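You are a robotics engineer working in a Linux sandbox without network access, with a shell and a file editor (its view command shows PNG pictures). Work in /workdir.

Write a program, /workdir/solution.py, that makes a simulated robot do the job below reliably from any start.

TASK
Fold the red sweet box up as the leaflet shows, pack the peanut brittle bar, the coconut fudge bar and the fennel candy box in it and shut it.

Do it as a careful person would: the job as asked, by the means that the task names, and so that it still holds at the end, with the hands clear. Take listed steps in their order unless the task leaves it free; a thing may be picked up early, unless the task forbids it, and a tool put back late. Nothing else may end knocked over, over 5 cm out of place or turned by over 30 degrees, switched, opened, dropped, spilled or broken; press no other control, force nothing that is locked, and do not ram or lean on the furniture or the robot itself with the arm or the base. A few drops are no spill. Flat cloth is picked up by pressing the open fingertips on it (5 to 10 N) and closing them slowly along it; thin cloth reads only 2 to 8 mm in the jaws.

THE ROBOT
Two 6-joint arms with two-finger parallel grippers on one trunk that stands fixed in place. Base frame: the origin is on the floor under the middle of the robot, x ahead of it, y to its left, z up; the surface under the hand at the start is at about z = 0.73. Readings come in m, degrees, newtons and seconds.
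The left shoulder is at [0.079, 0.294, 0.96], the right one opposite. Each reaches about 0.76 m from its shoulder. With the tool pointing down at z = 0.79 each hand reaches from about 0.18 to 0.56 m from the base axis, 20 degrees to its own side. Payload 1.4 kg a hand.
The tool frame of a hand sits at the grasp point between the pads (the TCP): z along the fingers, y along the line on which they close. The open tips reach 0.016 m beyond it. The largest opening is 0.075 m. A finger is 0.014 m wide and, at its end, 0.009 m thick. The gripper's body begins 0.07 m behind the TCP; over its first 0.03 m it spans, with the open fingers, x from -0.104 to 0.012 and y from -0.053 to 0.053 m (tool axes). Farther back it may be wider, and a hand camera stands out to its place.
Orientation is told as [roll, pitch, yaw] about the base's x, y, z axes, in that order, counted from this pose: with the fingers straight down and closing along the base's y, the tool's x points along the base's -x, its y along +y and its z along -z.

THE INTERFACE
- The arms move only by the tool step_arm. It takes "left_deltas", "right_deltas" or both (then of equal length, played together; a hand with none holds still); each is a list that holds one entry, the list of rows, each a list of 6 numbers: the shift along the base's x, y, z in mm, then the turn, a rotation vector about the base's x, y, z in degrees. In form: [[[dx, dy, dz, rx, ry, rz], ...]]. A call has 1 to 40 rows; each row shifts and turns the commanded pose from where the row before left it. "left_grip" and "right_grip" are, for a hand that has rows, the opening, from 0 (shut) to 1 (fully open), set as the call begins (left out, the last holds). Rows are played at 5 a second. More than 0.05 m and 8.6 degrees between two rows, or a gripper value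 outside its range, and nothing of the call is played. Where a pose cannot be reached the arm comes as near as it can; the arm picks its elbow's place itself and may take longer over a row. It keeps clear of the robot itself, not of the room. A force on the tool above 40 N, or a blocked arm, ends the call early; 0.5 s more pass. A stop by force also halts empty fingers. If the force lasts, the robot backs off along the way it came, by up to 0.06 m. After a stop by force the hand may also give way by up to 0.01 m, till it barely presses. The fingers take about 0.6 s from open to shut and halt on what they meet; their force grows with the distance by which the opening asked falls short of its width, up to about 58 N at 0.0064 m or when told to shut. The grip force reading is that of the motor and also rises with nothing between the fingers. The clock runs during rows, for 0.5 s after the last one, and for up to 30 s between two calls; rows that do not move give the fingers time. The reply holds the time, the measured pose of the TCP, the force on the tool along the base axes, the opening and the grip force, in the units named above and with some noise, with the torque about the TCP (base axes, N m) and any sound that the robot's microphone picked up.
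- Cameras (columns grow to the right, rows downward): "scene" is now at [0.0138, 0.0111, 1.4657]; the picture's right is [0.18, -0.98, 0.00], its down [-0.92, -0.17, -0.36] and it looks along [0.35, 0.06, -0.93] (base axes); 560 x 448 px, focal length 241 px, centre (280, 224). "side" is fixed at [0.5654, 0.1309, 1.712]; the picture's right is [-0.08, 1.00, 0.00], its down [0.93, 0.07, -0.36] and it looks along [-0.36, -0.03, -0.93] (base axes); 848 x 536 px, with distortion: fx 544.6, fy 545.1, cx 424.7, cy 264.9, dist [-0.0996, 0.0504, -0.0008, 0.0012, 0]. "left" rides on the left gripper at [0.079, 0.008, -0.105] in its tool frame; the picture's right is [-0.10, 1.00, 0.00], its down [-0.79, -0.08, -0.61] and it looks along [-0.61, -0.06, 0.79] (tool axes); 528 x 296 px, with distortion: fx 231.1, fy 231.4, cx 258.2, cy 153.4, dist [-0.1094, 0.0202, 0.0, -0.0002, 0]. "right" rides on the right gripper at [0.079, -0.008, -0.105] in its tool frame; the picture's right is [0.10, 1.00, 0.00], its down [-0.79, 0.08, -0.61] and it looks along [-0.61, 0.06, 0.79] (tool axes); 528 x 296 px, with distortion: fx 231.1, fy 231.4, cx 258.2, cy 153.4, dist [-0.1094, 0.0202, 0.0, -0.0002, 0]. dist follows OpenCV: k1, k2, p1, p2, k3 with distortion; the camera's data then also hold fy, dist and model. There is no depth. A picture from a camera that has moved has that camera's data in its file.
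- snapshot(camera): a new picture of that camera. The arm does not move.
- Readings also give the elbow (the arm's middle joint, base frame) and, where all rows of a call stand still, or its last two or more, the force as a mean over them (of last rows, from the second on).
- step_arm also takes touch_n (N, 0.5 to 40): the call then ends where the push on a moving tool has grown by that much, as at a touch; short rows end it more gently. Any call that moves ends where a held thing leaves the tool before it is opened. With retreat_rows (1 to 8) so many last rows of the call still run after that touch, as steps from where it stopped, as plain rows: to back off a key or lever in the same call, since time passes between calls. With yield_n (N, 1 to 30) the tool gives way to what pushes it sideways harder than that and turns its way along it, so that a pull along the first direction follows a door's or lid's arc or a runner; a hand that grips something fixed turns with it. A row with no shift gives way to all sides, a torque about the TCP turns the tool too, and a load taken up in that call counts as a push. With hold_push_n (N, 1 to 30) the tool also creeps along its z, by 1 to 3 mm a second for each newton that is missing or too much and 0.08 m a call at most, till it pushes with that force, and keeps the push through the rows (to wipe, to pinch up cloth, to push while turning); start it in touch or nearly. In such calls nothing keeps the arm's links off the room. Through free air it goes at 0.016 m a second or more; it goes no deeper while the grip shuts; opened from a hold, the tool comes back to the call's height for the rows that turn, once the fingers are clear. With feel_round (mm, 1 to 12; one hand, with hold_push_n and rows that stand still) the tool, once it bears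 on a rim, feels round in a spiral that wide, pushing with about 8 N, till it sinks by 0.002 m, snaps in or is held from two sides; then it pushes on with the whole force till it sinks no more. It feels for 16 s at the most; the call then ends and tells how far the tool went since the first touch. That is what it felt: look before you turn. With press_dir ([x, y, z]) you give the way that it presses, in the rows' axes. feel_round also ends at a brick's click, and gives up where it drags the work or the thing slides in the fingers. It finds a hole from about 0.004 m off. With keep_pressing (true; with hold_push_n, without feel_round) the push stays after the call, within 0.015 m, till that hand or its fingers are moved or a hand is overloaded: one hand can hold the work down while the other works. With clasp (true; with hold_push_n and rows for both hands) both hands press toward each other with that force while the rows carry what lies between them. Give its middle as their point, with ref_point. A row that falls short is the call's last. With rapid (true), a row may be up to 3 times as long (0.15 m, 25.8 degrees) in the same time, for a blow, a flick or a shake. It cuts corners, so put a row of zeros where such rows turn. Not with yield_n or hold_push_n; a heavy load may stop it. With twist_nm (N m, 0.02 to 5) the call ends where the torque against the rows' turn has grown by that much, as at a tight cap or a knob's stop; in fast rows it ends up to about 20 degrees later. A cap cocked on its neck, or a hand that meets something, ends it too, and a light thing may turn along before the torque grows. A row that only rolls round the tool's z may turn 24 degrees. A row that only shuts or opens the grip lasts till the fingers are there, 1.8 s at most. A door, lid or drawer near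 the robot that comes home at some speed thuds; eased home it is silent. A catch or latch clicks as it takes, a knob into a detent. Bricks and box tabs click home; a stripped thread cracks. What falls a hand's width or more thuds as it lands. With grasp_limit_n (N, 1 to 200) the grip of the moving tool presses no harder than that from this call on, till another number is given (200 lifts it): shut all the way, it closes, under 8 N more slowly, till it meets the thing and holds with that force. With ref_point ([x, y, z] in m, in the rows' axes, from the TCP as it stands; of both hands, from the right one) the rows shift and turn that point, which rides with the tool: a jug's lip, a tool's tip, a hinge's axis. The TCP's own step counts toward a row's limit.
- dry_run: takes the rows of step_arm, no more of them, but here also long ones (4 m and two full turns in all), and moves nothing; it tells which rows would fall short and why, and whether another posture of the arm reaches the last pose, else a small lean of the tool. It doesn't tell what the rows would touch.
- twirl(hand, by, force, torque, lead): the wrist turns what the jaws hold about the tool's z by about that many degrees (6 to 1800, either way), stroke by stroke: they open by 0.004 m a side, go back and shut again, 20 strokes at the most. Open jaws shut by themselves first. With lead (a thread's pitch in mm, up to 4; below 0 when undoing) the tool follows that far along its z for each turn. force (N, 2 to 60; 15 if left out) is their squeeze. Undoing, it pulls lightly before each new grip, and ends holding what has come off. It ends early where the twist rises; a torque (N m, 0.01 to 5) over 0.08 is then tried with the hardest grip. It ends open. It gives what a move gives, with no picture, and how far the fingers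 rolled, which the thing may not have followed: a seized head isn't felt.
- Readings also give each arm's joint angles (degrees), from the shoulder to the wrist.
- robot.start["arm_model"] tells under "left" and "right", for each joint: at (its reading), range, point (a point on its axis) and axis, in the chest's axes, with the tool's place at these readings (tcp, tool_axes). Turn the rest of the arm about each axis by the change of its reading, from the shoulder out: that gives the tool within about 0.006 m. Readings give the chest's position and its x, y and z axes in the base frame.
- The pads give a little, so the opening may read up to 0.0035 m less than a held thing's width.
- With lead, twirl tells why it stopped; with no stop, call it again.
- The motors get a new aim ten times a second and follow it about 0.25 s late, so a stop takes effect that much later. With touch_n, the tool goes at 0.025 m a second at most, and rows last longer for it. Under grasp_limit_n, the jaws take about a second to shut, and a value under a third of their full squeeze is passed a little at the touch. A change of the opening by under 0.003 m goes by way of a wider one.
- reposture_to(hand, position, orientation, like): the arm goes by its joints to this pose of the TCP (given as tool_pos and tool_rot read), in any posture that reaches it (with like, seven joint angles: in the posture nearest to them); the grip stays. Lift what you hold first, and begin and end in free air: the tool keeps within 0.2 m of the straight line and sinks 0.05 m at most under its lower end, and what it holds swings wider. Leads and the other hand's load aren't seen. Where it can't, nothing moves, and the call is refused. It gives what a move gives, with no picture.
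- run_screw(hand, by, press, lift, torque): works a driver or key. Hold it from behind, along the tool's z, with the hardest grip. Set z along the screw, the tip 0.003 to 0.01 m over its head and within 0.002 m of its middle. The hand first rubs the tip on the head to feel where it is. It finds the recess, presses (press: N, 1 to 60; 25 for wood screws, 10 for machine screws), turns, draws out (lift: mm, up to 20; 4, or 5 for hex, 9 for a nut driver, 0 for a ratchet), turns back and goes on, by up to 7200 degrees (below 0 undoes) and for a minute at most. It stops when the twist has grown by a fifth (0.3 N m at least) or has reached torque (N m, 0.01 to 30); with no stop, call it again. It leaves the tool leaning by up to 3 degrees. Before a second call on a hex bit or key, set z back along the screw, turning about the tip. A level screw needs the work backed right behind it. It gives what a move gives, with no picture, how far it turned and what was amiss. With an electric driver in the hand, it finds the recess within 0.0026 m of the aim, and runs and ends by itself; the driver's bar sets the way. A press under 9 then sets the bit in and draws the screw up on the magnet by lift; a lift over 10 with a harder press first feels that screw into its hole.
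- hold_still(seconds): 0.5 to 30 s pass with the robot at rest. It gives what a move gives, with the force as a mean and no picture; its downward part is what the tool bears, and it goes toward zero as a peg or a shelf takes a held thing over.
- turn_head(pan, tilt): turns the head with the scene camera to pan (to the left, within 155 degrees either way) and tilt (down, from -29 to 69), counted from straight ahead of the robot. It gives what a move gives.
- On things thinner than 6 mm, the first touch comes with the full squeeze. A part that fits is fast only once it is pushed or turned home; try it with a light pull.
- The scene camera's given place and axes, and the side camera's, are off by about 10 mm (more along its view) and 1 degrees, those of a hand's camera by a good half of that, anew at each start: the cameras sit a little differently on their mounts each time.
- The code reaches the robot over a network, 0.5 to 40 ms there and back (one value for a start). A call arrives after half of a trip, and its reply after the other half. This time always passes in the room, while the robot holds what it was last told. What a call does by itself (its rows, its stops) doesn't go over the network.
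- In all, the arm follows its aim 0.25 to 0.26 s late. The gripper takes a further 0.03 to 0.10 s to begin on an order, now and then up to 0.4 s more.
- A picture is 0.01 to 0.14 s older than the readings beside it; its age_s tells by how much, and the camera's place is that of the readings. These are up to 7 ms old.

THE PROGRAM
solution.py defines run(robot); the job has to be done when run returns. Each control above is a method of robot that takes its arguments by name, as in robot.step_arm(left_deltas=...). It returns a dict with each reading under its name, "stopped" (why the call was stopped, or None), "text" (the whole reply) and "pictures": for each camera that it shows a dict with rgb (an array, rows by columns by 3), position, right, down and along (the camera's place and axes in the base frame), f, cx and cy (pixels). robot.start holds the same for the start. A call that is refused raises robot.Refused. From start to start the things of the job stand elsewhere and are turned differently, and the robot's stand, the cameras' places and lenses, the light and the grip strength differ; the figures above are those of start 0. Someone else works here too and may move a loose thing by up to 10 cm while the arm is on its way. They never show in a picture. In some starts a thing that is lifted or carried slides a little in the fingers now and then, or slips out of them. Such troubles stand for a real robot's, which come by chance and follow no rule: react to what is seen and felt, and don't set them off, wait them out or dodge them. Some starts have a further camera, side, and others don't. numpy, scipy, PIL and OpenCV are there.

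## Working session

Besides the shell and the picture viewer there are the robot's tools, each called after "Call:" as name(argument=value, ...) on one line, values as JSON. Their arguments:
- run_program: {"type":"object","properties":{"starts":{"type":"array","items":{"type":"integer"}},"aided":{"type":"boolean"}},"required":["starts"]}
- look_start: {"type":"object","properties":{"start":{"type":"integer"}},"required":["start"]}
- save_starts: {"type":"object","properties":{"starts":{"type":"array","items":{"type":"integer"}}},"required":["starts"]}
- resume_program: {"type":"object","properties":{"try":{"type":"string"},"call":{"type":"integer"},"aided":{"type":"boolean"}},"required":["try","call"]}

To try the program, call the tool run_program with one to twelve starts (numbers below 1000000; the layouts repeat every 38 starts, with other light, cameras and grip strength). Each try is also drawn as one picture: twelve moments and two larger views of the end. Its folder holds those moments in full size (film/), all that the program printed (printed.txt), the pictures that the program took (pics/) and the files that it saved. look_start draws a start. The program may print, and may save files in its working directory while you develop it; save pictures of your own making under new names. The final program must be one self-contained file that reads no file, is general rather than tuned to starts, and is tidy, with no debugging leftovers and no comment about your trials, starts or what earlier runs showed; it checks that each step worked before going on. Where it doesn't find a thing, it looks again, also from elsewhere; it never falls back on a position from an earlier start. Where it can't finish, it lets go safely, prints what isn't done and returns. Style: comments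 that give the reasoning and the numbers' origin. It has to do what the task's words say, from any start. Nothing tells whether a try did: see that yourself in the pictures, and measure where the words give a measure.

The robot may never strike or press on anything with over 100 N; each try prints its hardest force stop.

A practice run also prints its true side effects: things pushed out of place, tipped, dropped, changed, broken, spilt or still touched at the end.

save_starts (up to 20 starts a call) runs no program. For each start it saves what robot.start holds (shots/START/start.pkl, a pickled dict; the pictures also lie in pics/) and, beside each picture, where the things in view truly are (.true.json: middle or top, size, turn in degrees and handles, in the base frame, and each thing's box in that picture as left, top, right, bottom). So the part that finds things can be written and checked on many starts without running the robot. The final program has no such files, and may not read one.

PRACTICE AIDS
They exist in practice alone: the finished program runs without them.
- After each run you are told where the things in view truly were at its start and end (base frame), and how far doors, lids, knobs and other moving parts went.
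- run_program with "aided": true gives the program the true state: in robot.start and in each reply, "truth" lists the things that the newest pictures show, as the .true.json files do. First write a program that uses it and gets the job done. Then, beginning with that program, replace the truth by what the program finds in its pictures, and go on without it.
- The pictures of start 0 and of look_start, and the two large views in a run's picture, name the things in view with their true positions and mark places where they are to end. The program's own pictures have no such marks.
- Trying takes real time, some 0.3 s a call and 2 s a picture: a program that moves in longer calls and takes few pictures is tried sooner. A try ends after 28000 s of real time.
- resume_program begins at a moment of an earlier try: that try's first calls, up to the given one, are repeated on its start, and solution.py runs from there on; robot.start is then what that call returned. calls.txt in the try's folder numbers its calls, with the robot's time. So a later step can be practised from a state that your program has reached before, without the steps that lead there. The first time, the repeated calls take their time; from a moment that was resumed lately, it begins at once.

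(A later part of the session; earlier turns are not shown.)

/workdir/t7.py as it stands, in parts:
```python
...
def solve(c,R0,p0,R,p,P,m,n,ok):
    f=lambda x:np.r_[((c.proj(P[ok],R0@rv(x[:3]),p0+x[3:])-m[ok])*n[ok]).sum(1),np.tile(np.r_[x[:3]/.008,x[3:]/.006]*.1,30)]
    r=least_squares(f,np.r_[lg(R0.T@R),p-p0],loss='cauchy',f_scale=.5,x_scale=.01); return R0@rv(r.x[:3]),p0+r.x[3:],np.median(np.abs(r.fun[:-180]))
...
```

```bash
cd /workdir; cat > t12.py <<'E'
from t8 import *
import sys
D=pickle.load(open('v/cal.pkl','rb'))
def rvs(v): return Rot.from_rotvec(v).as_matrix()
def fks(K,q):
    n=len(q);R=np.tile(np.eye(3),(n,1,1));t=np.zeros((n,3));A=[];P=[]
    for i in range(6):
        A.append(R@K.ax[i]);P.append(R@K.pt[i]+t); r=rvs(K.ax[i]*(q[:,i,None]-K.at[i]))
        t=t+np.einsum('nij,nj->ni',R,K.pt[i]-r@K.pt[i]);R=R@r
    return R@K.tcp+t,R@K.R,np.stack(A,1),np.stack(P,1)
def grav(K,q):
    p,R,A,P=fks(K,q)
    c=[(P[:,1]+P[:,2])/2,(P[:,2]+P[:,3])/2,(P[:,3]+P[:,4])/2,P[:,5],p-R[:,:,2]*.1]; m=[1.4,1.0,.5,.4,.6]
    return np.array([sum(m[j]*9.81*-np.cross(A[:,i],c[j]-P[:,i])[:,2] for j in range(max(0,i-1),5)) for i in range(6)]).T
S=[]
for (st,h),(m,Rm,pm,rec) in D.items():
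    K=Kin(m); q=np.array([r['q'] for r in rec]); pr=np.array([r['pr'] for r in rec]); Rr=np.array([r['Rr'] for r in rec])
    p,R,A,P=fks(K,q); e=pr-p; 
    print(st,h,'fk-read',e.mean(0)*1000,e.std(0)*1000)
    J=np.concatenate([np.cross(A,p[:,None]-P).transpose(0,2,1)/.0001,A.transpose(0,2,1)/.0005,np.tile(np.eye(6)/.0005,(len(q),1,1))],1)
    y=np.c_[(e-e.mean(0))/.0001,Rot.from_matrix(Rr@R.transpose(0,2,1)).as_rotvec()/.0005,np.zeros((len(q),6))]
    q=q+np.array([np.linalg.lstsq(a,b,rcond=None)[0] for a,b in zip(J,y)])
    Rt=np.array([r['Rc'] for r in rec])@Rm.T; pt=np.array([r['pc'] for r in rec])-Rt@pm
    qp=np.r_[[K.at],q[:-1]]
    S.append(dict(st=st,h=h,K=K,q=q,lag=q-np.array([r['qc'] for r in rec]),tau=grav(K,q),Rt=Rt,pt=pt,sg=np.array([1,1,1,1,1,1]),dir=np.sign(q-qp)))
G={'dq':6,'base_r':3,'base_t':3,'tool_r':3,'tool_t':3,'flex':6,'lash':6,'lag':6,'lagl':6,'gain':6,'len':2,'dir':6}
def pred(s,x):
    g=lambda k:x.get(k,np.zeros(G[k])); K=s['K']
    q=s['q']+g('dq')+g('flex')*s['tau']+g('lash')*np.tanh(s['tau']/.05)+g('lag')*np.tanh(s['lag']/.003)+g('lagl')*s['lag']*57.3+g('gain')*(s['q']-np.radians([30,35,90,50,90,0]))+g('dir')*s['dir']
    p,R,A,P=fks(K,q); p=p+g('len')[0]*(P[:,2]-P[:,1])+g('len')[1]*(P[:,3]-P[:,2])
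    b=P[0,0]; B=rv(g('base_r')); p=b+(p-b)@B.T+g('base_t'); R=B@R
    return p+R@g('tool_t'),R@rv(g('tool_r'))
def run(loc,glob,show=False):
    nl=sum(G[k] for k in loc); ng=sum(G[k] for k in glob)
    def un(keys,v):
        x={};i=0
        for k in keys: x[k]=v[i:i+G[k]];i+=G[k]
        return x
    def f(v):
        o=[]
        for i,s in enumerate(S):
            p,R=pred(s,{**un(glob,v[:ng]),**un(loc,v[ng+i*nl:])}); o.append(np.c_[(p-s['pt'])*1000,Rot.from_matrix(R@s['Rt'].transpose(0,2,1)).as_rotvec()*200].ravel())
        return np.r_[np.concatenate(o),v*10]
    r=least_squares(f,np.zeros(ng+nl*len(S)),x_scale=.01,loss='soft_l1',max_nfev=12); e=r.fun[:-len(r.x)].reshape(-1,6)
    fm=lambda x:{k:np.round(v*(1000 if k[-2:]=='_t' or k=='len' else 57.3),2).tolist() for k,v in x.items()}
    print(loc,glob,'med',np.round(np.median(np.linalg.norm(e[:,:3],axis=1)),2),np.round(np.degrees(np.median(np.linalg.norm(e[:,3:],axis=1))/200),2),np.round(np.median(np.abs(e),0),2)); print('   ',fm(un(glob,r.x[:ng])))
    if show:
        for i,s in enumerate(S):
            x=un(loc,r.x[ng+i*nl:]); K=s['K']; s0=dict(K=K,q=K.at[None],tau=grav(K,K.at[None]),lag=np.zeros((1,6)),dir=np.zeros((1,6)))
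            print('   ',s['st'],s['h'],fm(x),'start err',np.round((pred(s0,{**x,**un(glob,r.x[:ng])})[0][0]-K.tcp)*1000,1),K.tcp)
if __name__=='__main__':
    L=['dq','base_t']
    run(L,[]);run(L,['flex']);run(L,['flex','lag']);run(L,['flex','dir']);run(L,['flex','lagl']);run(L,['flex','lag','lash']);run(L+['tool_t'],['flex','lag'],1);run(L+['tool_t','tool_r','base_r'],['flex','lag'],1);run(L+['gain'],['flex','lag','tool_t','tool_r'],1)
E
export OMP_NUM_THREADS=1; time python3 t12.py
```

```text
6 right fk-read [ 0.0183 -0.0345  0.0281] [0.2508 0.1952 0.1997]
6 left fk-read [ 0.0664 -0.0958  0.0259] [0.2536 0.2327 0.2877]
3 right fk-read [ 0.0741 -0.0856  0.0192] [0.237  0.1987 0.2383]
3 left fk-read [-0.0558 -0.0641  0.1082] [0.2448 0.2559 0.3047]
14 right fk-read [ 0.0017 -0.009   0.052 ] [0.2233 0.218  0.1583]
14 left fk-read [-0.0547  0.0225  0.0879] [0.2137 0.172  0.3015]
['dq', 'base_t'] [] med 1.47 0.31 [0.48 0.76 0.46 0.47 0.49 0.49]
    {}
['dq', 'base_t'] ['flex'] med 1.53 0.33 [0.61 0.78 0.51 0.43 0.57 0.61]
    {'flex': [0.0, 0.02, 0.09, 0.2, 0.11, 0.65]}
['dq', 'base_t'] ['flex', 'lag'] med 1.63 0.31 [0.57 0.86 0.63 0.54 0.62 0.32]
    {'flex': [0.0, 0.03, 0.18, 0.16, -0.08, 0.0], 'lag': [0.19, 0.09, 0.01, -0.01, 0.07, 0.03]}
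['dq', 'base_t'] ['flex', 'dir'] med 1.18 0.24 [0.43 0.58 0.48 0.43 0.42 0.31]
    {'flex': [0.0, 0.03, 0.09, 0.19, 0.05, 0.09], 'dir': [-0.14, -0.05, 0.01, 0.0, -0.06, -0.03]}
['dq', 'base_t'] ['flex', 'lagl'] med 1.18 0.24 [0.44 0.66 0.45 0.42 0.44 0.32]
    {'flex': [0.0, 0.02, 0.07, 0.23, 0.03, 0.39], 'lagl': [0.6, 0.1, 0.09, 0.05, 0.1, 0.07]}
['dq', 'base_t'] ['flex', 'lag', 'lash'] med 1.63 0.28 [0.67 0.84 0.57 0.53 0.53 0.33]
    {'flex': [0.0, 0.02, 0.12, 0.09, -0.04, 0.01], 'lag': [0.19, 0.08, 0.0, -0.01, 0.07, 0.03], 'lash': [-0.0, 0.1, 0.24, 0.02, 0.03, 0.06]}
['dq', 'base_t', 'tool_t'] ['flex', 'lag'] med 1.54 1.19 [0.53 0.7  0.87 0.98 1.88 1.04]
    {'flex': [0.0, 0.04, 0.17, 0.13, -0.03, -0.02], 'lag': [0.2, 0.1, 0.04, 0.03, -0.03, 0.04]}
    6 right {'dq': [-0.64, -0.1, -0.2, -0.19, -0.65, 0.86], 'base_t': [1.71, -0.89, 2.68], 'tool_t': [0.81, 0.48, -0.36]} start err [ 0.9 -1.4  0.3] [ 0.3077 -0.1309  1.0107]
    6 left {'dq': [-0.67, 0.81, 0.97, 1.2, 0.13, 0.28], 'base_t': [15.15, 6.15, 11.33], 'tool_t': [0.84, -0.2, 0.1]} start err [ 5.2 14.4  1.1] [0.2971 0.153  0.9789]
    3 right {'dq': [0.33, 0.28, 0.49, 0.61, 0.18, -0.55], 'base_t': [12.74, -1.28, 4.49], 'tool_t': [0.95, 0.35, -1.77]} start err [ 3.8 -5.3 -1.3] [ 0.3226 -0.0855  0.9426]
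    3 left {'dq': [0.42, 0.25, 0.34, 0.47, -0.61, -0.85], 'base_t': [10.72, 7.3, 5.47], 'tool_t': [0.23, 1.92, -0.05]} start err [ 3.9  7.5 -0. ] [0.3147 0.2381 1.001 ]
    14 right {'dq': [0.57, -0.52, -0.63, -0.71, 0.03, -0.82], 'base_t': [-1.0, -1.58, -2.52], 'tool_t': [0.99, -1.15, -2.34]} start err [-2.7  0.1  0.1] [ 0.2662 -0.0657  0.9841]
    14 left {'dq': [0.42, -0.75, -0.91, -1.03, 0.14, -0.48], 'base_t': [-3.98, 0.63, -5.74], 'tool_t': [0.95, -0.35, -1.32]} start err [-1.8 -2.4 -2.5] [0.2809 0.1829 1.0182]
['dq', 'base_t', 'tool_t', 'tool_r', 'base_r'] ['flex', 'lag'] med 0.68 0.13 [0.32 0.4  0.18 0.19 0.22 0.22]
    {'flex': [0.0, 0.06, 0.0, 0.68, 1.11, -0.13], 'lag': [0.19, 0.06, 0.03, 0.05, 0.05, 0.04]}
    6 right {'dq': [-0.16, 0.19, 0.32, -0.14, -1.22, 1.06], 'base_t': [2.41, -3.96, 1.93], 'tool_t': [1.59, 0.9, 0.42], 'tool_r': [-0.09, 0.2, 1.05], 'base_r': [-0.03, -0.65, -0.16]} start err [-0.6 -0.8  0.5] [ 0.3077 -0.1309  1.0107]
    6 left {'dq': [-0.16, 0.16, -0.33, 5.92, -0.54, 0.35], 'base_t': [22.92, 3.77, -5.54], 'tool_t': [1.65, 0.04, 1.13], 'tool_r': [0.14, 0.13, -0.35], 'base_r': [-0.37, -0.86, 0.16]} start err [ 0.2 14.7  1.5] [0.2971 0.153  0.9789]
    3 right {'dq': [-0.02, -0.04, 0.57, 2.01, 0.01, -0.51], 'base_t': [12.85, 1.38, -1.25], 'tool_t': [1.98, -0.48, 0.3], 'tool_r': [-0.2, 0.35, -0.51], 'base_r': [0.08, -0.78, -0.02]} start err [ 2.1 -6.5 -0.9] [ 0.3226 -0.0855  0.9426]
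    3 left {'dq': [-0.22, 0.44, 0.26, 2.38, -2.56, -2.5], 'base_t': [11.53, 2.4, -3.14], 'tool_t': [1.43, 2.14, -0.26], 'tool_r': [0.07, 0.12, 2.49], 'base_r': [-0.25, -1.24, 0.22]} start err [-2.4  3.6  0.9] [0.3147 0.2381 1.001 ]
    14 right {'dq': [-0.03, 0.05, 0.28, -1.31, -0.25, -1.41], 'base_t': [-2.94, 1.43, -0.28], 'tool_t': [1.84, -1.31, -0.14], 'tool_r': [-0.12, 0.45, -1.4], 'base_r': [0.08, -0.87, -0.03]} start err [-2.1  2.  -0.9] [ 0.2662 -0.0657  0.9841]
    14 left {'dq': [-0.05, 0.42, -0.23, -2.26, -0.04, -0.52], 'base_t': [-9.79, -0.62, -0.08], 'tool_t': [1.87, 0.34, 0.31], 'tool_r': [0.23, 0.35, 0.52], 'base_r': [-0.07, -1.05, 0.05]} start err [-2.7 -3.8  0.2] [0.2809 0.1829 1.0182]
['dq', 'base_t', 'gain'] ['flex', 'lag', 'tool_t', 'tool_r'] med 1.4 0.38 [0.54 0.71 0.61 0.61 0.63 0.47]
    {'flex': [0.0, 0.04, 0.18, 0.22, 0.11, -0.02], 'lag': [0.2, 0.08, 0.03, 0.0, 0.05, 0.06], 'tool_t': [1.02, 0.31, -0.82], 'tool_r': [0.05, 0.03, 0.41]}
    6 right {'dq': [-0.75, -0.16, -0.25, -0.25, -0.97, 1.2], 'base_t': [1.41, -1.01, 1.77], 'gain': [0.06, 0.1, -0.12, -0.14, 0.12, 0.06]} start err [ 0.6 -0.9  0.1] [ 0.3077 -0.1309  1.0107]
    6 left {'dq': [-0.71, 1.14, 1.36, 1.74, -0.17, 0.5], 'base_t': [19.15, 1.2, 15.44], 'gain': [-0.37, 0.03, -0.33, 0.14, 0.05, 0.08]} start err [ 4.9 11.   4. ] [0.2971 0.153  0.9789]
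    3 right {'dq': [0.45, 0.19, 0.4, 0.61, 0.21, -0.85], 'base_t': [13.14, -1.76, 5.09], 'gain': [-0.23, -0.23, 0.2, 0.1, 0.0, -0.01]} start err [ 3.9 -5.7 -1.4] [ 0.3226 -0.0855  0.9426]
    3 left {'dq': [0.97, 0.28, 0.43, 0.57, -1.09, -1.79], 'base_t': [16.72, 10.06, 5.7], 'gain': [0.02, -0.11, -0.08, 0.11, 0.15, -0.43]} start err [7.  6.1 0.3] [0.3147 0.2381 1.001 ]
    14 right {'dq': [1.04, -0.67, -0.74, -0.88, 0.07, -1.66], 'base_t': [-1.27, -5.15, -2.25], 'gain': [-0.2, 0.22, 0.04, -0.29, -0.05, 0.26]} start err [-3.6 -0.1 -0.1] [ 0.2662 -0.0657  0.9841]
    14 left {'dq': [0.17, -0.85, -1.1, -1.26, 0.43, -0.43], 'base_t': [-7.26, -0.19, -6.11], 'gain': [0.09, 0.2, 0.06, -0.09, -0.09, -0.02]} start err [-2.9 -1.4 -2.3] [0.2809 0.1829 1.0182]
real	1m0.593s
user	0m59.519s
sys	0m0.268s
```

```bash
cd /workdir; python3 - <<'E'
s=open('t12.py').read()
s=s.replace("r=least_squares(f,np.zeros(ng+nl*len(S)),x_scale=.01,loss='soft_l1',max_nfev=12); e=r.fun[:-len(r.x)].reshape(-1,6)","r=gn(f,ng+nl*len(S)); e=r.fun[:-len(r.x)].reshape(-1,6)")
s=s.replace("def run(","""class O: pass
def gn(f,n):
    x=np.zeros(n)
    for it in range(3):
        r=f(x); J=np.array([(f(x+1e-5*e)-r)/1e-5 for e in np.eye(n)]).T; w=np.ones(len(r))
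        for k in range(8):
            d=-np.linalg.solve(J.T@(J*w[:,None]),J.T@(w*r)); w=1/(1+((r+J@d)/1.)**2); w[-n:]=1
        x=x+d
    o=O(); o.x=x; o.fun=f(x); return o
def run(""")
s=s.replace("v*10]","v*3]").replace("    print(st,h,'fk-read',e.mean(0)*1000,e.std(0)*1000)\n","")
s=s.replace("'dir':6}","'dir':6,'w':3,'mix':6}").replace("+g('dir')*s['dir']","+g('dir')*s['dir']+np.r_[0,0,0,g('w')]+g('mix')*np.tanh((s['tau']+s['lag']*np.array([80,80,80,10,10,10]))/.1)")
s=s[:s.index("if __name__")]+"""if __name__=='__main__':
    L=['w','base_t']; T=['dq','tool_t','tool_r']
    run(L,T);run(L,T+['flex']);run(L,T+['flex','lag']);run(L,T+['flex','lagl','mix']);run(L,T+['flex','lagl','mix','base_r'],1);run(L+['tool_t'],T+['flex','lagl','mix','base_r']);run(['dq','base_t','tool_t','tool_r'],T+['flex','lagl','mix','base_r'],1);run(['dq','base_t','tool_t','tool_r','base_r','gain'],T+['flex','lagl','mix','base_r'],1)
"""
open('t12.py','w').write(s)
E
export OMP_NUM_THREADS=1; time python3 t12.py
```

```text
['w', 'base_t'] ['dq', 'tool_t', 'tool_r'] med 1.46 0.31 [0.54 0.73 0.54 0.41 0.46 0.47]
    {'dq': [-0.25, 0.21, 0.9, 0.31, -0.4, -1.11], 'tool_t': [0.42, 0.03, 0.11], 'tool_r': [0.01, -0.11, 0.1]}
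['w', 'base_t'] ['dq', 'tool_t', 'tool_r', 'flex'] med 1.31 0.25 [0.48 0.71 0.44 0.4  0.4  0.4 ]
    {'dq': [-0.24, -0.59, 0.78, 0.58, -0.42, -1.08], 'tool_t': [1.24, -0.0, 1.65], 'tool_r': [-0.0, 0.1, 0.11], 'flex': [0.0, 0.05, -0.01, 0.63, 0.78, 1.13]}
['w', 'base_t'] ['dq', 'tool_t', 'tool_r', 'flex', 'lag'] med 0.92 0.22 [0.32 0.44 0.45 0.4  0.29 0.29]
    {'dq': [-0.26, -0.48, 0.3, 0.71, -0.42, -1.08], 'tool_t': [1.34, 0.15, 0.41], 'tool_r': [-0.01, 0.08, 0.37], 'flex': [0.0, 0.06, 0.03, 0.52, 0.74, 0.47], 'lag': [0.2, 0.07, 0.03, 0.04, 0.02, 0.04]}
['w', 'base_t'] ['dq', 'tool_t', 'tool_r', 'flex', 'lagl', 'mix'] med 0.88 0.22 [0.34 0.38 0.4  0.39 0.28 0.3 ]
    {'dq': [-0.27, -0.46, 0.13, 0.71, -0.42, -1.09], 'tool_t': [1.36, 0.19, 0.35], 'tool_r': [-0.01, 0.08, 0.4], 'flex': [0.0, 0.05, 0.03, 0.37, 0.79, 1.43], 'lagl': [0.3, 0.09, 0.07, 0.05, 0.06, 0.27], 'mix': [0.09, 0.05, 0.13, 0.07, -0.02, -0.17]}
['w', 'base_t'] ['dq', 'tool_t', 'tool_r', 'flex', 'lagl', 'mix', 'base_r'] med 0.77 0.19 [0.36 0.43 0.24 0.31 0.31 0.26]
    {'dq': [-0.29, 0.14, 0.08, 0.76, -0.72, -1.07], 'tool_t': [1.67, 0.45, 0.41], 'tool_r': [-0.05, 0.22, 0.57], 'flex': [0.0, 0.04, 0.02, 0.49, 1.13, 0.57], 'lagl': [0.28, 0.08, 0.05, 0.04, 0.16, 0.24], 'mix': [0.09, 0.08, 0.08, 0.08, -0.05, -0.12], 'base_r': [-0.01, -0.71, 0.11]}
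    6 right {'w': [-0.73, -0.49, 2.77], 'base_t': [2.76, -4.76, 0.81]} start err [-1.2 -1.   0.3] [ 0.3077 -0.1309  1.0107]
    6 left {'w': [4.25, -0.07, 2.27], 'base_t': [22.77, 3.95, -1.76]} start err [ 1.4 13.1  1.9] [0.2971 0.153  0.9789]
    3 right {'w': [1.41, 0.6, -0.65], 'base_t': [11.72, 1.41, -1.04]} start err [ 2.3 -6.1 -0.9] [ 0.3226 -0.0855  0.9426]
    3 left {'w': [1.39, -1.74, -3.31], 'base_t': [11.14, 3.39, -1.12]} start err [-1.3  4.   0.7] [0.3147 0.2381 1.001 ]
    14 right {'w': [-2.16, 0.42, -2.43], 'base_t': [-3.52, 1.72, 1.45]} start err [-1.5  2.7 -0.9] [ 0.2662 -0.0657  0.9841]
    14 left {'w': [-3.39, 0.56, 0.28], 'base_t': [-10.87, -2.38, 1.52]} start err [-2.8 -4.4 -0.7] [0.2809 0.1829 1.0182]
['w', 'base_t', 'tool_t'] ['dq', 'tool_t', 'tool_r', 'flex', 'lagl', 'mix', 'base_r'] med 0.73 0.2 [0.34 0.38 0.23 0.33 0.3  0.25]
    {'dq': [-0.3, 0.12, 0.08, 0.75, -0.73, -1.07], 'tool_t': [0.0, 0.0, 0.0], 'tool_r': [-0.05, 0.24, 0.54], 'flex': [0.0, 0.04, 0.03, 0.47, 1.17, 0.62], 'lagl': [0.32, 0.08, 0.05, 0.05, 0.15, 0.25], 'mix': [0.08, 0.1, 0.08, 0.09, -0.04, -0.13], 'base_r': [-0.0, -0.73, 0.11]}
['dq', 'base_t', 'tool_t', 'tool_r'] ['dq', 'tool_t', 'tool_r', 'flex', 'lagl', 'mix', 'base_r'] med 0.61 0.12 [0.28 0.36 0.18 0.21 0.17 0.2 ]
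    {'dq': [0.0, 0.0, 0.0, 0.0, 0.0, 0.0], 'tool_t': [0.0, 0.0, 0.0], 'tool_r': [0.0, 0.0, 0.0], 'flex': [0.0, 0.05, 0.01, 0.48, 0.86, 0.71], 'lagl': [0.32, 0.07, 0.06, 0.07, 0.11, 0.23], 'mix': [0.07, 0.03, 0.16, 0.09, 0.01, -0.13], 'base_r': [0.04, -0.82, 0.07]}
    6 right {'dq': [-0.43, 0.4, 0.06, -0.07, -1.2, 1.05], 'base_t': [2.28, -3.82, 1.4], 'tool_t': [1.54, 0.84, 0.11], 'tool_r': [-0.09, 0.2, 1.04]} start err [ 1.1 -3.8  2.3] [ 0.3077 -0.1309  1.0107]
    6 left {'dq': [-0.19, -0.32, 0.06, 5.6, -0.74, 0.38], 'base_t': [24.19, 3.42, -4.5], 'tool_t': [1.63, 0.02, 1.1], 'tool_r': [0.19, 0.07, -0.38]} start err [23.5  4.1 -3.6] [0.2971 0.153  0.9789]
    3 right {'dq': [-0.14, -0.01, 0.36, 2.08, -0.02, -0.52], 'base_t': [12.92, 1.45, -1.76], 'tool_t': [1.93, -0.47, -0.07], 'tool_r': [-0.22, 0.31, -0.52]} start err [12.1  1.1 -1.2] [ 0.3226 -0.0855  0.9426]
    3 left {'dq': [-0.5, 0.05, 0.0, 2.49, -2.54, -2.56], 'base_t': [10.7, 1.98, -2.44], 'tool_t': [1.33, 2.06, 0.13], 'tool_r': [0.0, 0.0, 2.56]} start err [ 9.8  2.4 -1.1] [0.3147 0.2381 1.001 ]
    14 right {'dq': [-0.11, 0.03, 0.14, -1.34, -0.26, -1.39], 'base_t': [-2.81, 1.18, -0.16], 'tool_t': [1.81, -1.16, -0.32], 'tool_r': [-0.13, 0.41, -1.39]} start err [-3.8  0.9  0. ] [ 0.2662 -0.0657  0.9841]
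    14 left {'dq': [-0.04, 0.3, -0.45, -2.27, 0.03, -0.54], 'base_t': [-10.18, -0.4, 0.53], 'tool_t': [1.62, 0.27, 0.44], 'tool_r': [0.21, 0.3, 0.54]} start err [-11.1  -0.    1.5] [0.2809 0.1829 1.0182]
['dq', 'base_t', 'tool_t', 'tool_r', 'base_r', 'gain'] ['dq', 'tool_t', 'tool_r', 'flex', 'lagl', 'mix', 'base_r'] med 0.6 0.11 [0.25 0.36 0.16 0.18 0.17 0.17]
    {'dq': [0.0, 0.0, 0.0, 0.0, 0.0, 0.0], 'tool_t': [0.0, 0.0, 0.0], 'tool_r': [0.0, 0.0, 0.0], 'flex': [0.0, -0.01, 0.08, 0.32, 0.86, 0.56], 'lagl': [0.35, 0.08, 0.04, 0.05, 0.14, 0.19], 'mix': [0.06, -0.0, -0.04, 0.08, 0.0, -0.05], 'base_r': [0.0, 0.0, 0.0]}
    6 right {'dq': [-0.17, 0.87, -0.16, -0.1, -1.23, 1.07], 'base_t': [1.96, -4.19, 2.26], 'tool_t': [1.45, 0.86, 0.55], 'tool_r': [-0.09, 0.15, 1.07], 'base_r': [-0.05, -0.62, -0.17], 'gain': [-0.05, 0.49, 0.12, -0.08, -0.02, 0.05]} start err [ 1.5 -4.8  2. ] [ 0.3077 -0.1309  1.0107]
    6 left {'dq': [-0.15, 0.38, 0.04, 5.48, -0.6, 0.35], 'base_t': [24.16, 2.82, -4.43], 'tool_t': [1.65, -0.07, 0.71], 'tool_r': [0.18, 0.05, -0.35], 'base_r': [-0.16, -0.78, 0.15], 'gain': [-0.02, 0.23, -0.22, -0.28, 0.06, 0.01]} start err [23.8  3.3 -5.2] [0.2971 0.153  0.9789]
    3 right {'dq': [-0.03, 0.48, 0.19, 2.21, 0.01, -0.52], 'base_t': [12.93, 1.52, -2.26], 'tool_t': [1.88, -0.48, -0.0], 'tool_r': [-0.22, 0.28, -0.52], 'base_r': [0.06, -0.78, -0.03], 'gain': [0.01, 0.42, -0.11, -0.35, -0.01, 0.03]} start err [12.6  0.8 -3. ] [ 0.3226 -0.0855  0.9426]
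    3 left {'dq': [-0.27, 0.96, 0.04, 2.49, -2.65, -2.55], 'base_t': [11.66, 1.36, -4.02], 'tool_t': [1.34, 2.18, -0.71], 'tool_r': [0.04, 0.02, 2.54], 'base_r': [-0.22, -1.29, 0.27], 'gain': [-0.0, 0.32, -0.19, -0.2, -0.07, 0.06]} start err [11.2  1.6 -4.6] [0.3147 0.2381 1.001 ]
    14 right {'dq': [-0.02, 0.63, 0.33, -1.51, -0.25, -1.42], 'base_t': [-2.24, 1.79, 0.59], 'tool_t': [1.66, -1.2, 0.01], 'tool_r': [-0.14, 0.41, -1.42], 'base_r': [0.1, -0.96, -0.02], 'gain': [0.23, 0.29, -0.2, -0.31, -0.09, 0.09]} start err [-2.6  1.3 -0.3] [ 0.2662 -0.0657  0.9841]
    14 left {'dq': [-0.04, 1.34, -0.48, -2.31, -0.09, -0.52], 'base_t': [-9.56, -0.65, 0.41], 'tool_t': [1.6, 0.41, 0.61], 'tool_r': [0.2, 0.32, 0.52], 'base_r': [-0.26, -1.3, 0.05], 'gain': [0.01, 0.36, -0.06, -0.12, -0.32, 0.06]} start err [-10.1  -0.1  -0.1] [0.2809 0.1829 1.0182]
real	0m17.269s
user	0m16.769s
sys	0m0.156s
```

```bash
cd /workdir
cat > t13.py <<'E'
from t12 import *
import matplotlib
E
python3 -c "import matplotlib" ; cat > t13.py <<'E'
from t12 import *
rows=[]
for st in (6,3,14):
    d=pickle.load(open(f'shots/{st}/start.pkl','rb')); Sx=[pickle.load(open(f,'rb')) for f in sorted(glob.glob(f'runs/009_start{st}/shot*.pkl'))]
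    for a,s in zip(Sx[:-1],Sx[1:]):
        h=s['cam']
        if a['cam']!=h: continue
        K=Kin(d['arm_model'][h]); q=np.radians(np.array(s['read'][h+'_joint angles'])[[0,1,3,4,5,6]]); p0,R0_=a['cmd'][h]; p,R=s['cmd'][h]
        qc=K.ik(p,R,q)[0]; qp=K.ik(p+(p0-p)*.15,rv(lg(R0_@R.T)*.15)@R,qc)[0]
        rows.append(np.r_[st,h=='left',np.degrees(q-qc),np.degrees(qc-qp),grav(K,q[None])[0],np.degrees(qc)])
A=np.array(rows); im=np.full((900,1500,3),255,np.uint8)
for j in range(6):
    ox,oy=250+500*(j%3),225+450*(j//3); cv2.line(im,(ox-240,oy),(ox+240,oy),(0,0,0));cv2.line(im,(ox,oy-200),(ox,oy+200),(0,0,0))
    for k in (-2,-1,1,2): cv2.line(im,(ox-240,oy-k*80),(ox+240,oy-k*80),(220,220,220))
    for r in A:
        cv2.circle(im,(int(ox+r[8+j]*25),int(oy-r[2+j]*80)),3,{6:(255,0,0),3:(0,160,0),14:(0,0,255)}[r[0]],-1 if r[1] else 1)
    k=np.abs(A[:,8+j])>1; sg=np.sign(A[k,8+j]); t=A[k,14+j]; X=np.c_[sg*0+1,sg,t,sg*np.abs(t),A[k,8+j]]; c=np.linalg.lstsq(X,A[k,2+j],rcond=None)[0]; print(j,c,(X@c-A[k,2+j]).std(),t.min(),t.max())
cv2.imwrite('v/a.png',im)
E
python3 t13.py
```

```text
0 [ 0.0577 -0.2302  0.      0.      0.0098] 0.17531443316517328 0.0 0.0
1 [ 0.4194  0.163  -0.0506 -0.103   0.0028] 0.3248471848450865 0.20975326533511485 12.4495068264457
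2 [-1.5933  0.6718  0.4322 -0.2366 -0.0462] 0.5778715455233129 3.82167587775281 5.665119167961896
3 [-0.2485 -0.3325  0.1471  0.1139 -0.0457] 0.4002082132629473 -0.6456433619207939 0.7919793061241398
4 [ 0.0125 -0.3816  0.0528 -0.0572 -0.0103] 0.14895765136886557 -0.3432006856937266 0.4388458676257547
5 [ 0.0417 -0.4584  0.2782 -0.0167  0.0019] 0.18669048637157168 -0.12257979410316927 0.12530216061427515Traceback (most recent call last):
  File "<string>", line 1, in <module>
    import matplotlib
ModuleNotFoundError: No module named 'matplotlib'
```

View /workdir/v/a.png

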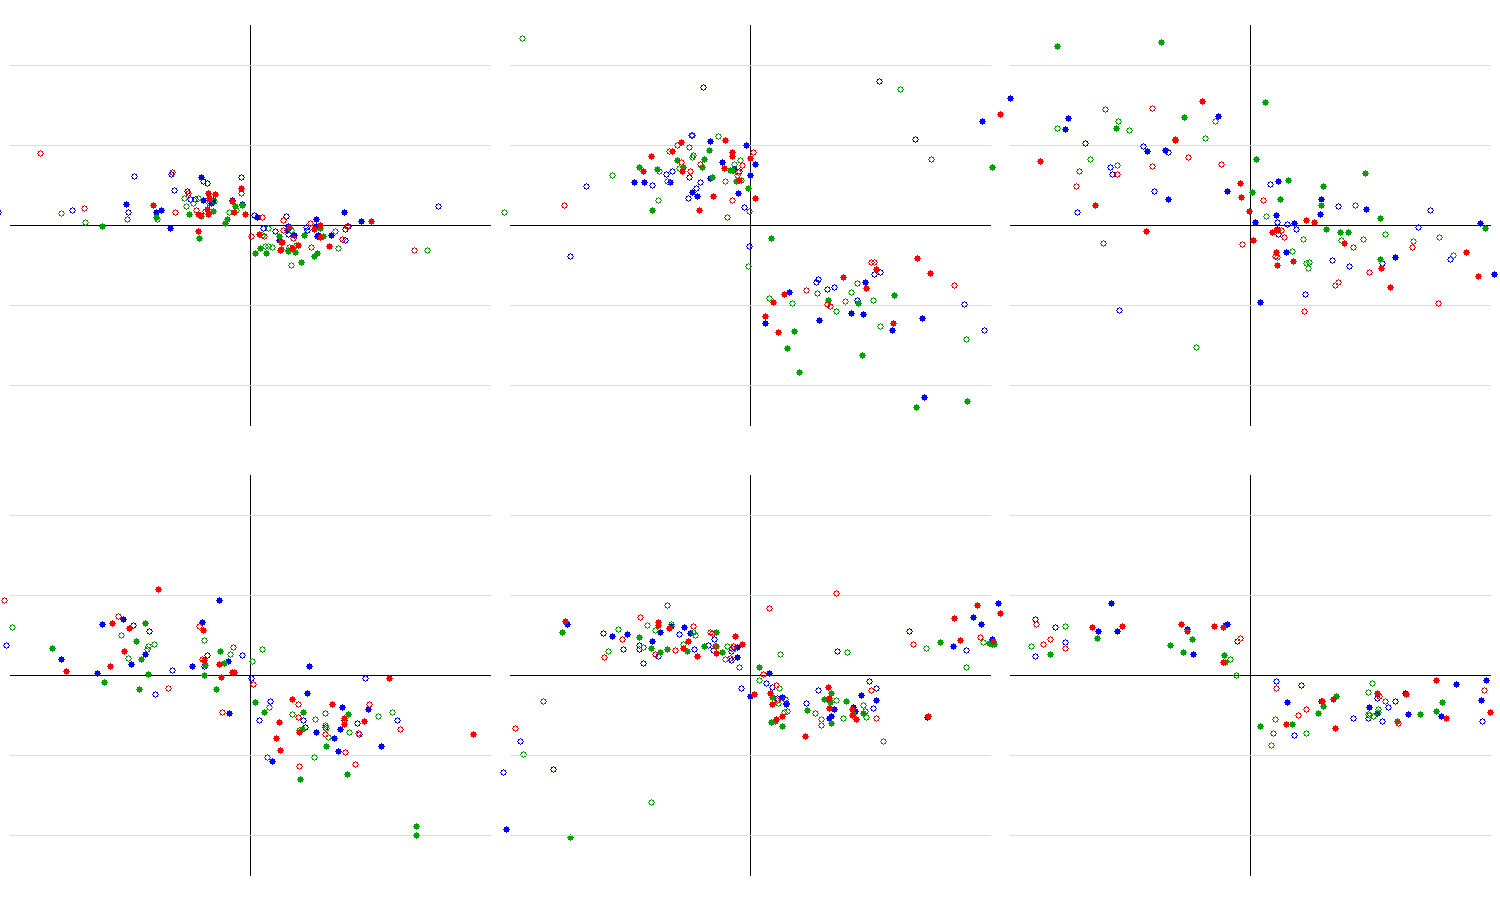

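```bash
cd /workdir; cat > t14.py <<'E'
from t12 import *
X=[]
for f in sorted(glob.glob('runs/00[5-9]_start*/shot*.pkl')):
    s=pickle.load(open(f,'rb')); st=int(f.split('start')[1].split('/')[0])
    if (st,'left') not in D: continue
    for h in ('left','right'):
        if '009' in f[:9] and s['cam']!=h: continue
        K=Kin(D[st,h][0]); r=s['read']; q=np.radians(np.array(r[h+'_joint angles'])[[0,1,3,4,5,6]]); qc=K.ik(*s['cmd'][h],q)[0]
        p,R,A,P=K.fk(q,True); tau=np.cross(A,p-P)@r[h+'_force']+A@r[h+'_torque']
        X.append(np.r_[q-qc,tau])
        if '009' not in f[:9] and np.linalg.norm(r[h+'_force'])>5: print(f[5:8],h,r[h+'_force'],np.degrees(q-qc).round(2),tau.round(2),(tau/(q-qc)).round(0))
X=np.array(X)
for j in range(6): c=np.polyfit(X[:,j],X[:,6+j],1); print(j,c,np.corrcoef(X[:,j],X[:,6+j])[0,1])
E
python3 t14.py; cat runs/005_start6/printed.txt | cut -c1-200 | head -30;  cat runs/006_start6/printed.txt | cut -c1-200 | head -30
```

```text
005 left [-3.7, 4.4, 6.0] [ 0.05 -0.41 -2.92  2.74 -0.4  -0.45] [-0.2  -2.56 -0.76  0.68 -0.26 -0.04] [-242.  361.   15.   14.   37.    5.]
005 right [-3.1, 2.6, 4.4] [ 0.03 -0.5  -1.4   3.07 -0.26 -0.4 ] [ 0.62 -1.05  0.47  0.82 -0.09  0.04] [1270.  120.  -19.   15.   19.   -5.]
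005 left [-3.7, 4.4, 6.0] [ 0.05 -0.41 -2.92  2.74 -0.4  -0.45] [-0.2  -2.56 -0.76  0.68 -0.26 -0.04] [-242.  361.   15.   14.   37.    5.]
005 right [-3.1, 2.6, 4.4] [ 0.03 -0.5  -1.4   3.07 -0.26 -0.4 ] [ 0.62 -1.05  0.47  0.82 -0.09  0.04] [1270.  120.  -19.   15.   19.   -5.]
005 left [-3.7, 4.4, 6.0] [ 0.05 -0.41 -2.92  2.74 -0.4  -0.45] [-0.2  -2.56 -0.76  0.68 -0.26 -0.04] [-242.  361.   15.   14.   37.    5.]
005 right [-3.1, 2.6, 4.4] [ 0.03 -0.5  -1.4   3.07 -0.26 -0.4 ] [ 0.62 -1.05  0.47  0.82 -0.09  0.04] [1270.  120.  -19.   15.   19.   -5.]
005 left [-3.4, 4.7, 7.9] [ 0.05 -0.41 -2.92  2.74 -0.4  -0.55] [-0.4  -3.46 -1.17  0.75 -0.23 -0.06] [-501.  488.   23.   16.   33.    6.]
005 right [1.7, -7.5, 3.4] [-1.84  0.39 -2.66  2.49  0.59 -0.76] [-2.49 -2.08 -1.96 -0.55  0.45 -0.12] [  77. -308.   42.  -13.   43.    9.]
005 left [-3.4, 4.7, 7.9] [ 0.05 -0.41 -2.92  2.74 -0.4  -0.55] [-0.4  -3.46 -1.17  0.75 -0.23 -0.06] [-501.  488.   23.   16.   33.    6.]
005 right [1.7, -7.5, 3.4] [-1.84  0.39 -2.66  2.49  0.59 -0.76] [-2.49 -2.08 -1.96 -0.55  0.45 -0.12] [  77. -308.   42.  -13.   43.    9.]
005 left [-4.1, 4.2, 6.9] [ 0.05 -0.41 -2.92  2.74 -0.4  -0.55] [ 0.01 -3.04 -0.99  0.67 -0.34 -0.02] [ 17. 428.  19.  14.  48.   3.]
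005 left [-4.1, 4.2, 6.9] [ 0.05 -0.41 -2.92  2.74 -0.4  -0.55] [ 0.01 -3.04 -0.99  0.67 -0.34 -0.02] [ 17. 428.  19.  14.  48.   3.]
006 right [-0.6, 0.8, 5.3] [ 0.23 -1.23 -0.39  0.61  0.2   0.14] [ 0.3  -1.56 -0.66  0.22 -0.19  0.08] [ 76.  72.  97.  20. -55.  33.]
006 right [0.0, 1.1, 5.0] [ 0.06 -1.4  -0.43  0.95 -0.16  0.4 ] [ 0.33 -1.57 -0.87  0.02 -0.34  0.09] [343.  64. 117.   1. 120.  13.]
006 right [-1.2, -0.5, 5.1] [ 0.21 -1.54 -0.52  1.24  0.26  0.48] [ 0.04 -1.21 -0.14  0.41 -0.29  0.08] [ 11.  45.  16.  19. -64.   9.]
006 right [-2.0, 0.1, 5.1] [ 0.05 -1.51  0.4   1.36 -0.9   0.65] [ 0.31 -0.95  0.37  0.6  -0.54  0.19] [367.  36.  53.  25.  35.  16.]
006 right [-3.4, 1.2, 4.2] [ 0.19 -1.46  0.55  0.83 -1.13  1.01] [ 0.76 -0.43  1.01  0.75 -0.55  0.18] [233.  17. 105.  52.  28.  10.]
006 right [-0.4, -1.8, 5.0] [-0.33 -1.28 -0.08  1.21 -0.4  -0.43] [-0.49 -1.32 -0.29  0.43  0.14 -0.09] [ 86.  59. 217.  20. -21.  12.]
006 right [-3.3, -2.2, 7.3] [-0.3  -1.97  0.12  1.78 -0.36 -0.39] [-0.29 -1.44  0.66  1.42  0.11 -0.18] [ 54.  42. 314.  46. -17.  27.]
006 right [-3.1, -2.1, 5.4] [-0.11 -2.22  0.32  2.37 -0.03 -0.41] [-0.31 -0.95  0.78  1.34  0.05 -0.13] [165.  24. 142.  32. -88.  19.]
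006 right [-2.2, -0.8, 8.3] [-0.12 -2.07 -0.17  1.52 -0.06 -0.16] [ 0.12 -1.89 -0.42  0.28 -0.11 -0.04] [-60.  52. 142.  10. 102.  14.]
006 right [-4.5, -2.8, 16.0] [-0.3  -2.68 -0.14  1.7  -0.38 -0.42] [-0.19 -3.42 -0.58 -0.04  0.2  -0.09] [ 35.  73. 243.  -1. -29.  12.]
006 right [-3.1, -0.4, 4.7] [ 0.34 -1.45  0.18  1.3   0.47  0.26] [ 0.33 -0.81  0.64  0.99 -0.12  0.04] [ 56.  32. 200.  44. -14.   8.]
006 right [-4.7, -0.6, 4.0] [ 0.46 -1.63  0.49  1.18  0.51  0.5 ] [ 0.5  -0.27  1.32  1.39 -0.16  0.02] [ 63.   9. 154.  68. -18.   3.]
006 right [-4.3, -0.8, 5.8] [ 0.22 -1.61 -0.12  2.09  0.43  0.38] [ 0.41 -1.02  0.86  1.5  -0.11 -0.01] [ 106.   37. -418.   41.  -14.   -1.]
006 right [-1.9, -1.9, 9.6] [ 0.08 -1.86 -0.76  1.35 -0.54  0.28] [-0.38 -2.15 -0.48  0.08 -0.45  0.26] [-266.   66.   36.    3.   48.   52.]
006 right [-3.6, -0.2, 5.7] [ 0.05 -1.48 -0.21  2.47  0.07 -0.12] [ 0.43 -1.02  0.76  1.14 -0.27  0.09] [ 479.   39. -204.   26. -238.  -45.]
007 right [-4.7, -1.3, 16.5] [ 0.49 -4.3  -1.29  5.29  0.2   0.38] [ 0.19 -4.45 -0.47  1.99  0.22 -0.01] [23. 59. 21. 22. 62. -2.]
007 right [-4.5, -0.1, 16.7] [ 0.49 -4.2  -1.29  5.39  0.2   0.38] [ 0.55 -4.6  -0.69  1.9   0.06  0.05] [65. 63. 31. 20. 16.  8.]
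007 right [-4.5, -0.1, 16.7] [ 0.49 -4.2  -1.29  5.39  0.2   0.38] [ 0.55 -4.6  -0.69  1.9   0.06  0.05] [65. 63. 31. 20. 16.  8.]
007 right [-3.9, -0.3, 16.5] [ 0.49 -4.2  -1.39  5.39  0.2   0.38] [ 0.41 -4.64 -0.86  1.78  0.11  0.03] [48. 63. 35. 19. 32.  5.]
007 right [-3.9, -0.3, 16.5] [ 0.49 -4.2  -1.39  5.39  0.2   0.38] [ 0.41 -4.64 -0.86  1.78  0.11  0.03] [48. 63. 35. 19. 32.  5.]
008 right [-3.9, -0.4, 15.9] [ 0.49 -4.2  -1.39  5.39  0.3   0.38] [ 0.42 -4.44 -0.77  1.75  0.11 -0.01] [49. 61. 32. 19. 20. -2.]
008 right [-5.2, -0.2, 17.3] [ 0.49 -4.2  -1.39  5.39  0.3   0.38] [ 0.63 -4.7  -0.55  2.06  0.01  0.04] [74. 64. 23. 22.  1.  5.]
008 right [-4.2, -0.2, 16.7] [ 0.49 -4.2  -1.39  5.49  0.3   0.38] [ 0.47 -4.69 -0.83  1.81  0.09  0.06] [55. 64. 34. 19. 17.  9.]
008 right [-4.2, -0.2, 16.7] [ 0.49 -4.2  -1.39  5.49  0.3   0.38] [ 0.47 -4.69 -0.83  1.81  0.09  0.06] [55. 64. 34. 19. 17.  9.]
0 [46.9086 -0.0263] 0.5705370989322245
1 [26.4593 -0.2325] 0.46244236406639094
2 [41.9078 -0.1758] 0.6681972332090046
3 [7.6899 0.1012] 0.20001666758623765
4 [ 4.5484 -0.0062] 0.19911621751808106
5 [ 5.0093 -0.0106] 0.33507811553182365
NOTE 1 {'left hand out of reach, approached as far as the arm can': 'row 9 (row 9: joint 4 at its end (1 is at the shoulder); short by 0.014 m and 2.0 degrees)'}
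1  left t 2.4 cmd [ 0.4249 -0.0685  0.8584] d [0. 0. 0.] [0. 0. 0.] F [-5.1, 5.1, -2.1] w 0.0753 0.0
1  right t 2.4 cmd [ 0.3846 -0.3496  0.8861] d [0. 0. 0.] [0. 0. 0.] F [-5.0, 2.4, -0.9] w 0.03 0.0
2  left t 3.9 cmd [ 0.4   -0.05   0.756] d [ 4.4 -4.6  9.1] [-1.5 -1.1 -1.2] F [-9.4, 9.8, -0.1] w 0.0752 0.1
2  right t 3.9 cmd [ 0.395  -0.3757  0.7639] d [ 0.4 -0.3  3. ] [ 0.1  0.5 -0. ] F [-6.3, 4.4, 2.6] w 0.03 0.1
3  left t 4.7 cmd [ 0.4   -0.05   0.752] d [-0.9  0.4 -0.8] [-0.1  0.3 -1.2] F [-10.7, 11.3, 4.6] w 0.0753 0.1
3  right t 4.7 cmd [ 0.395  -0.3757  0.7609] d [ 1.3 -0.7  3. ] [0.3 0.6 0.2] F [-3.7, 3.2, 1.4] w 0.03 0.1
4  left t 5.4 cmd [ 0.4   -0.05   0.748] d [-0.5 -0.3  1.9] [-0.   0.3 -0.8] F [4.1, -2.4, 2.6] w 0.0752 0.1
4  right t 5.4 cmd [ 0.395  -0.3757  0.7579] d [ 0.6 -0.4  4.6] [0.4 0.8 0.2] F [-2.0, 1.7, 1.5] w 0.03 0.0
5  left t 6.1 cmd [ 0.4   -0.05   0.744] d [ 3.6 -5.1  8. ] [-1.2 -0.7 -1. ] F [-9.5, 9.6, 4.1] w 0.0753 0.1
5  right t 6.1 cmd [ 0.395  -0.3757  0.7549] d [ 0.3 -0.2  6.3] [0.5 0.7 0.3] F [-5.3, 4.0, 3.6] w 0.03 0.1
6  left t 6.9 cmd [ 0.4  -0.05  0.74] d [ 3.  -4.7  9.3] [-1.  -0.4 -0.8] F [4.7, -3.6, 5.3] w 0.0752 0.0
6  right t 6.9 cmd [ 0.395  -0.3757  0.7519] d [ 0.2 -0.2  9.3] [0.6 0.7 0.3] F [-3.1, 3.4, 3.7] w 0.03 0.1
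7  left t 7.7 cmd [ 0.4   -0.05   0.736] d [ 1.6 -3.3 12.7] [-0.7 -0.2 -0.6] F [-1.9, 3.1, 4.8] w 0.0753 0.0
7  right t 7.7 cmd [ 0.395  -0.3757  0.7489] d [ 0.3 -0.1 12.2] [0.7 0.7 0.2] F [-4.2, 4.4, 5.1] w 0.03 0.0
8  left t 8.4 cmd [ 0.4   -0.05   0.732] d [ 1.5 -3.5 16.4] [-0.7 -0.2 -0.5] F [-1.5, 2.8, 6.7] w 0.0752 0.0
8  right t 8.4 cmd [ 0.395  -0.3757  0.7459] d [ 0.4  0.1 15. ] [0.7 0.7 0.2] F [-4.6, 4.0, 4.8] w 0.03 0.0
checkpoint 12
13  right t 10.1 cmd [ 0.395  -0.3717  0.7499] d [ 0.9 -2.4 11.3] [0.9 0.6 0.2] F [-0.4, -0.4, 2.9] w 0.03 0.0
    {} box [0.413, -0.137, 0.731] -92.0 0
14  right t 10.9 cmd [ 0.395  -0.3677  0.7499] d [ 1.2 -2.6  9.8] [ 1.4  0.5 -0.1] F [1.7, -1.5, 2.9] w 0.03 0.1
    {} box [0.413, -0.137, 0.731] -92.0 0
15  right t 11.6 cmd [ 0.395  -0.3637  0.7499] d [ 0.7 -2.7  5.8] [ 1.2  0.6 -0.1] F [1.6, -2.8, 3.3] w 0.0299 0.0
    {} box [0.413, -0.137, 0.731] -92.0 0
16  right t 12.3 cmd [ 0.395  -0.3597  0.7499] d [ 0.9 -6.2  5.7] [ 1.   0.7 -0.6] F [1.9, -6.1, 2.1] w 0.0299 0.1
    {} box [0.413, -0.137, 0.731] -92.0 0
17  right t 13.1 cmd [ 0.395  -0.3557  0.7499] d [ 0.9 -9.5  5.5] [ 0.7  0.6 -1. ] F [2.9, -5.6, 2.5] w 0.0299 0.1
    {} box [0.413, -0.137, 0.731] -92.0 0
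18  right t 13.8 cmd [ 0.395  -0.3517  0.7499] d [  1.5 -12.7   5.5] [ 0.5  0.5 -1.2] F [2.0, -7.3, 3.5] w 0.03 0.1
    {} box [0.413, -0.137, 0.731] -92.0 0
3 (0, 0) right t 3.8 cmd [ 0.35  -0.17   0.741] d [5.  0.2 7.6] [ 0.1 -0.7  0.2] F [0.2, -1.5, 4.2] w 0.0376 0.0
5 (8, 0) right t 5.6 cmd [ 0.35   -0.1534  0.7435] d [4.3 2.5 7.8] [ 0.2 -1.   0.1] F [-0.6, 0.8, 5.3] w 0.0376 0.0
7 (18, 0) right t 7.3 cmd [ 0.35   -0.1569  0.7461] d [3.7 2.2 8.8] [ 0.3 -0.6 -0.3] F [0.0, 1.1, 5.0] w 0.0379 0.1
9 (30, 0) right t 9.1 cmd [ 0.35   -0.1615  0.7484] d [3.7 1.4 9.1] [-0.2 -0.5 -0.2] F [-1.2, -0.5, 5.1] w 0.0379 0.1
11 (42, 0) right t 10.9 cmd [ 0.35   -0.1666  0.7496] d [-3.2  2.5  9.7] [ 0.6  0.9 -0. ] F [-1.0, -0.6, 2.0] w 0.0379 0.2
13 (52, 0) right t 12.7 cmd [ 0.35   -0.1709  0.7498] d [-1.6  2.4 10. ] [ 0.9  0.8 -0.3] F [-2.0, 0.1, 5.1] w 0.0381 0.1
15 (62, 0) right t 14.5 cmd [ 0.35   -0.1752  0.7493] d [-0.5  2.6 10.2] [ 1.1  0.8 -0.4] F [-3.4, 1.2, 4.2] w 0.0381 0.0
17 (-8, 0) right t 17.7 cmd [ 0.35   -0.1866  0.7435] d [ 0.7 -0.5  7.9] [0.4 0.  0. ] F [-0.4, -1.8, 5.0] w 0.038 0.0
19 (-25, 0) right t 19.6 cmd [ 0.35   -0.1805  0.7475] d [-0.7 -1.4 12.4] [ 0.3  0.3 -0. ] F [-3.3, -2.2, 7.3] w 0.0378 0.2
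21 (-45, 0) right t 21.6 cmd [ 0.35   -0.1721  0.7497] d [-1.2 -1.3 17.1] [-0.2  0.7  0.2] F [-3.1, -2.1, 5.4] w 0.0378 0.2
23 (10, -8) right t 24.4 cmd [ 0.3473 -0.1541  0.7439] d [4.4 2.5 8.7] [-0.1 -0.9 -0.1] F [-1.5, -0.4, 4.6] w 0.038 0.1
25 (10, -18) right t 26.2 cmd [ 0.3441 -0.1541  0.7431] d [ 3.   0.4 10.1] [ 0.3 -0.7 -0. ] F [-2.2, -0.8, 8.3] w 0.038 0.0
27 (10, -30) right t 28.0 cmd [ 0.3405 -0.1541  0.7415] d [ 4.5  1.  11.8] [ 0.6 -0.9  0.2] F [-4.5, -2.8, 16.0] w 0.0381 0.0
29 (10, 10) right t 30.4 cmd [ 0.3533 -0.1541  0.7438] d [-1.5  0.3  8.2] [-0.5 -0.   0.1] F [-3.1, -0.4, 4.7] w 0.038 0.1
31 (10, 20) right t 32.2 cmd [ 0.3565 -0.1541  0.7429] d [-2.2  1.   9.8] [-0.7 -0.1  0.2] F [-4.7, -0.6, 4.0] w 0.038 0.0
33 (10, 30) right t 34.0 cmd [ 0.3595 -0.1541  0.7415] d [-0.7 -0.1 13.5] [-0.7  0.3  0. ] F [-4.3, -0.8, 5.8] w 0.038 0.2
35 (35, -20) right t 36.8 cmd [ 0.3418 -0.1636  0.7476] d [ 6.3  2.9 10.7] [ 0.7 -1.   0.2] F [-1.9, -1.9, 9.6] w 0.038 0.1
37 (35, 20) right t 39.2 cmd [ 0.3582 -0.1636  0.7476] d [-1.2 -0.3 11.9] [-0.1  0.7  0. ] F [-3.6, -0.2, 5.7] w 0.0377 0.0
75.27400779724121
```

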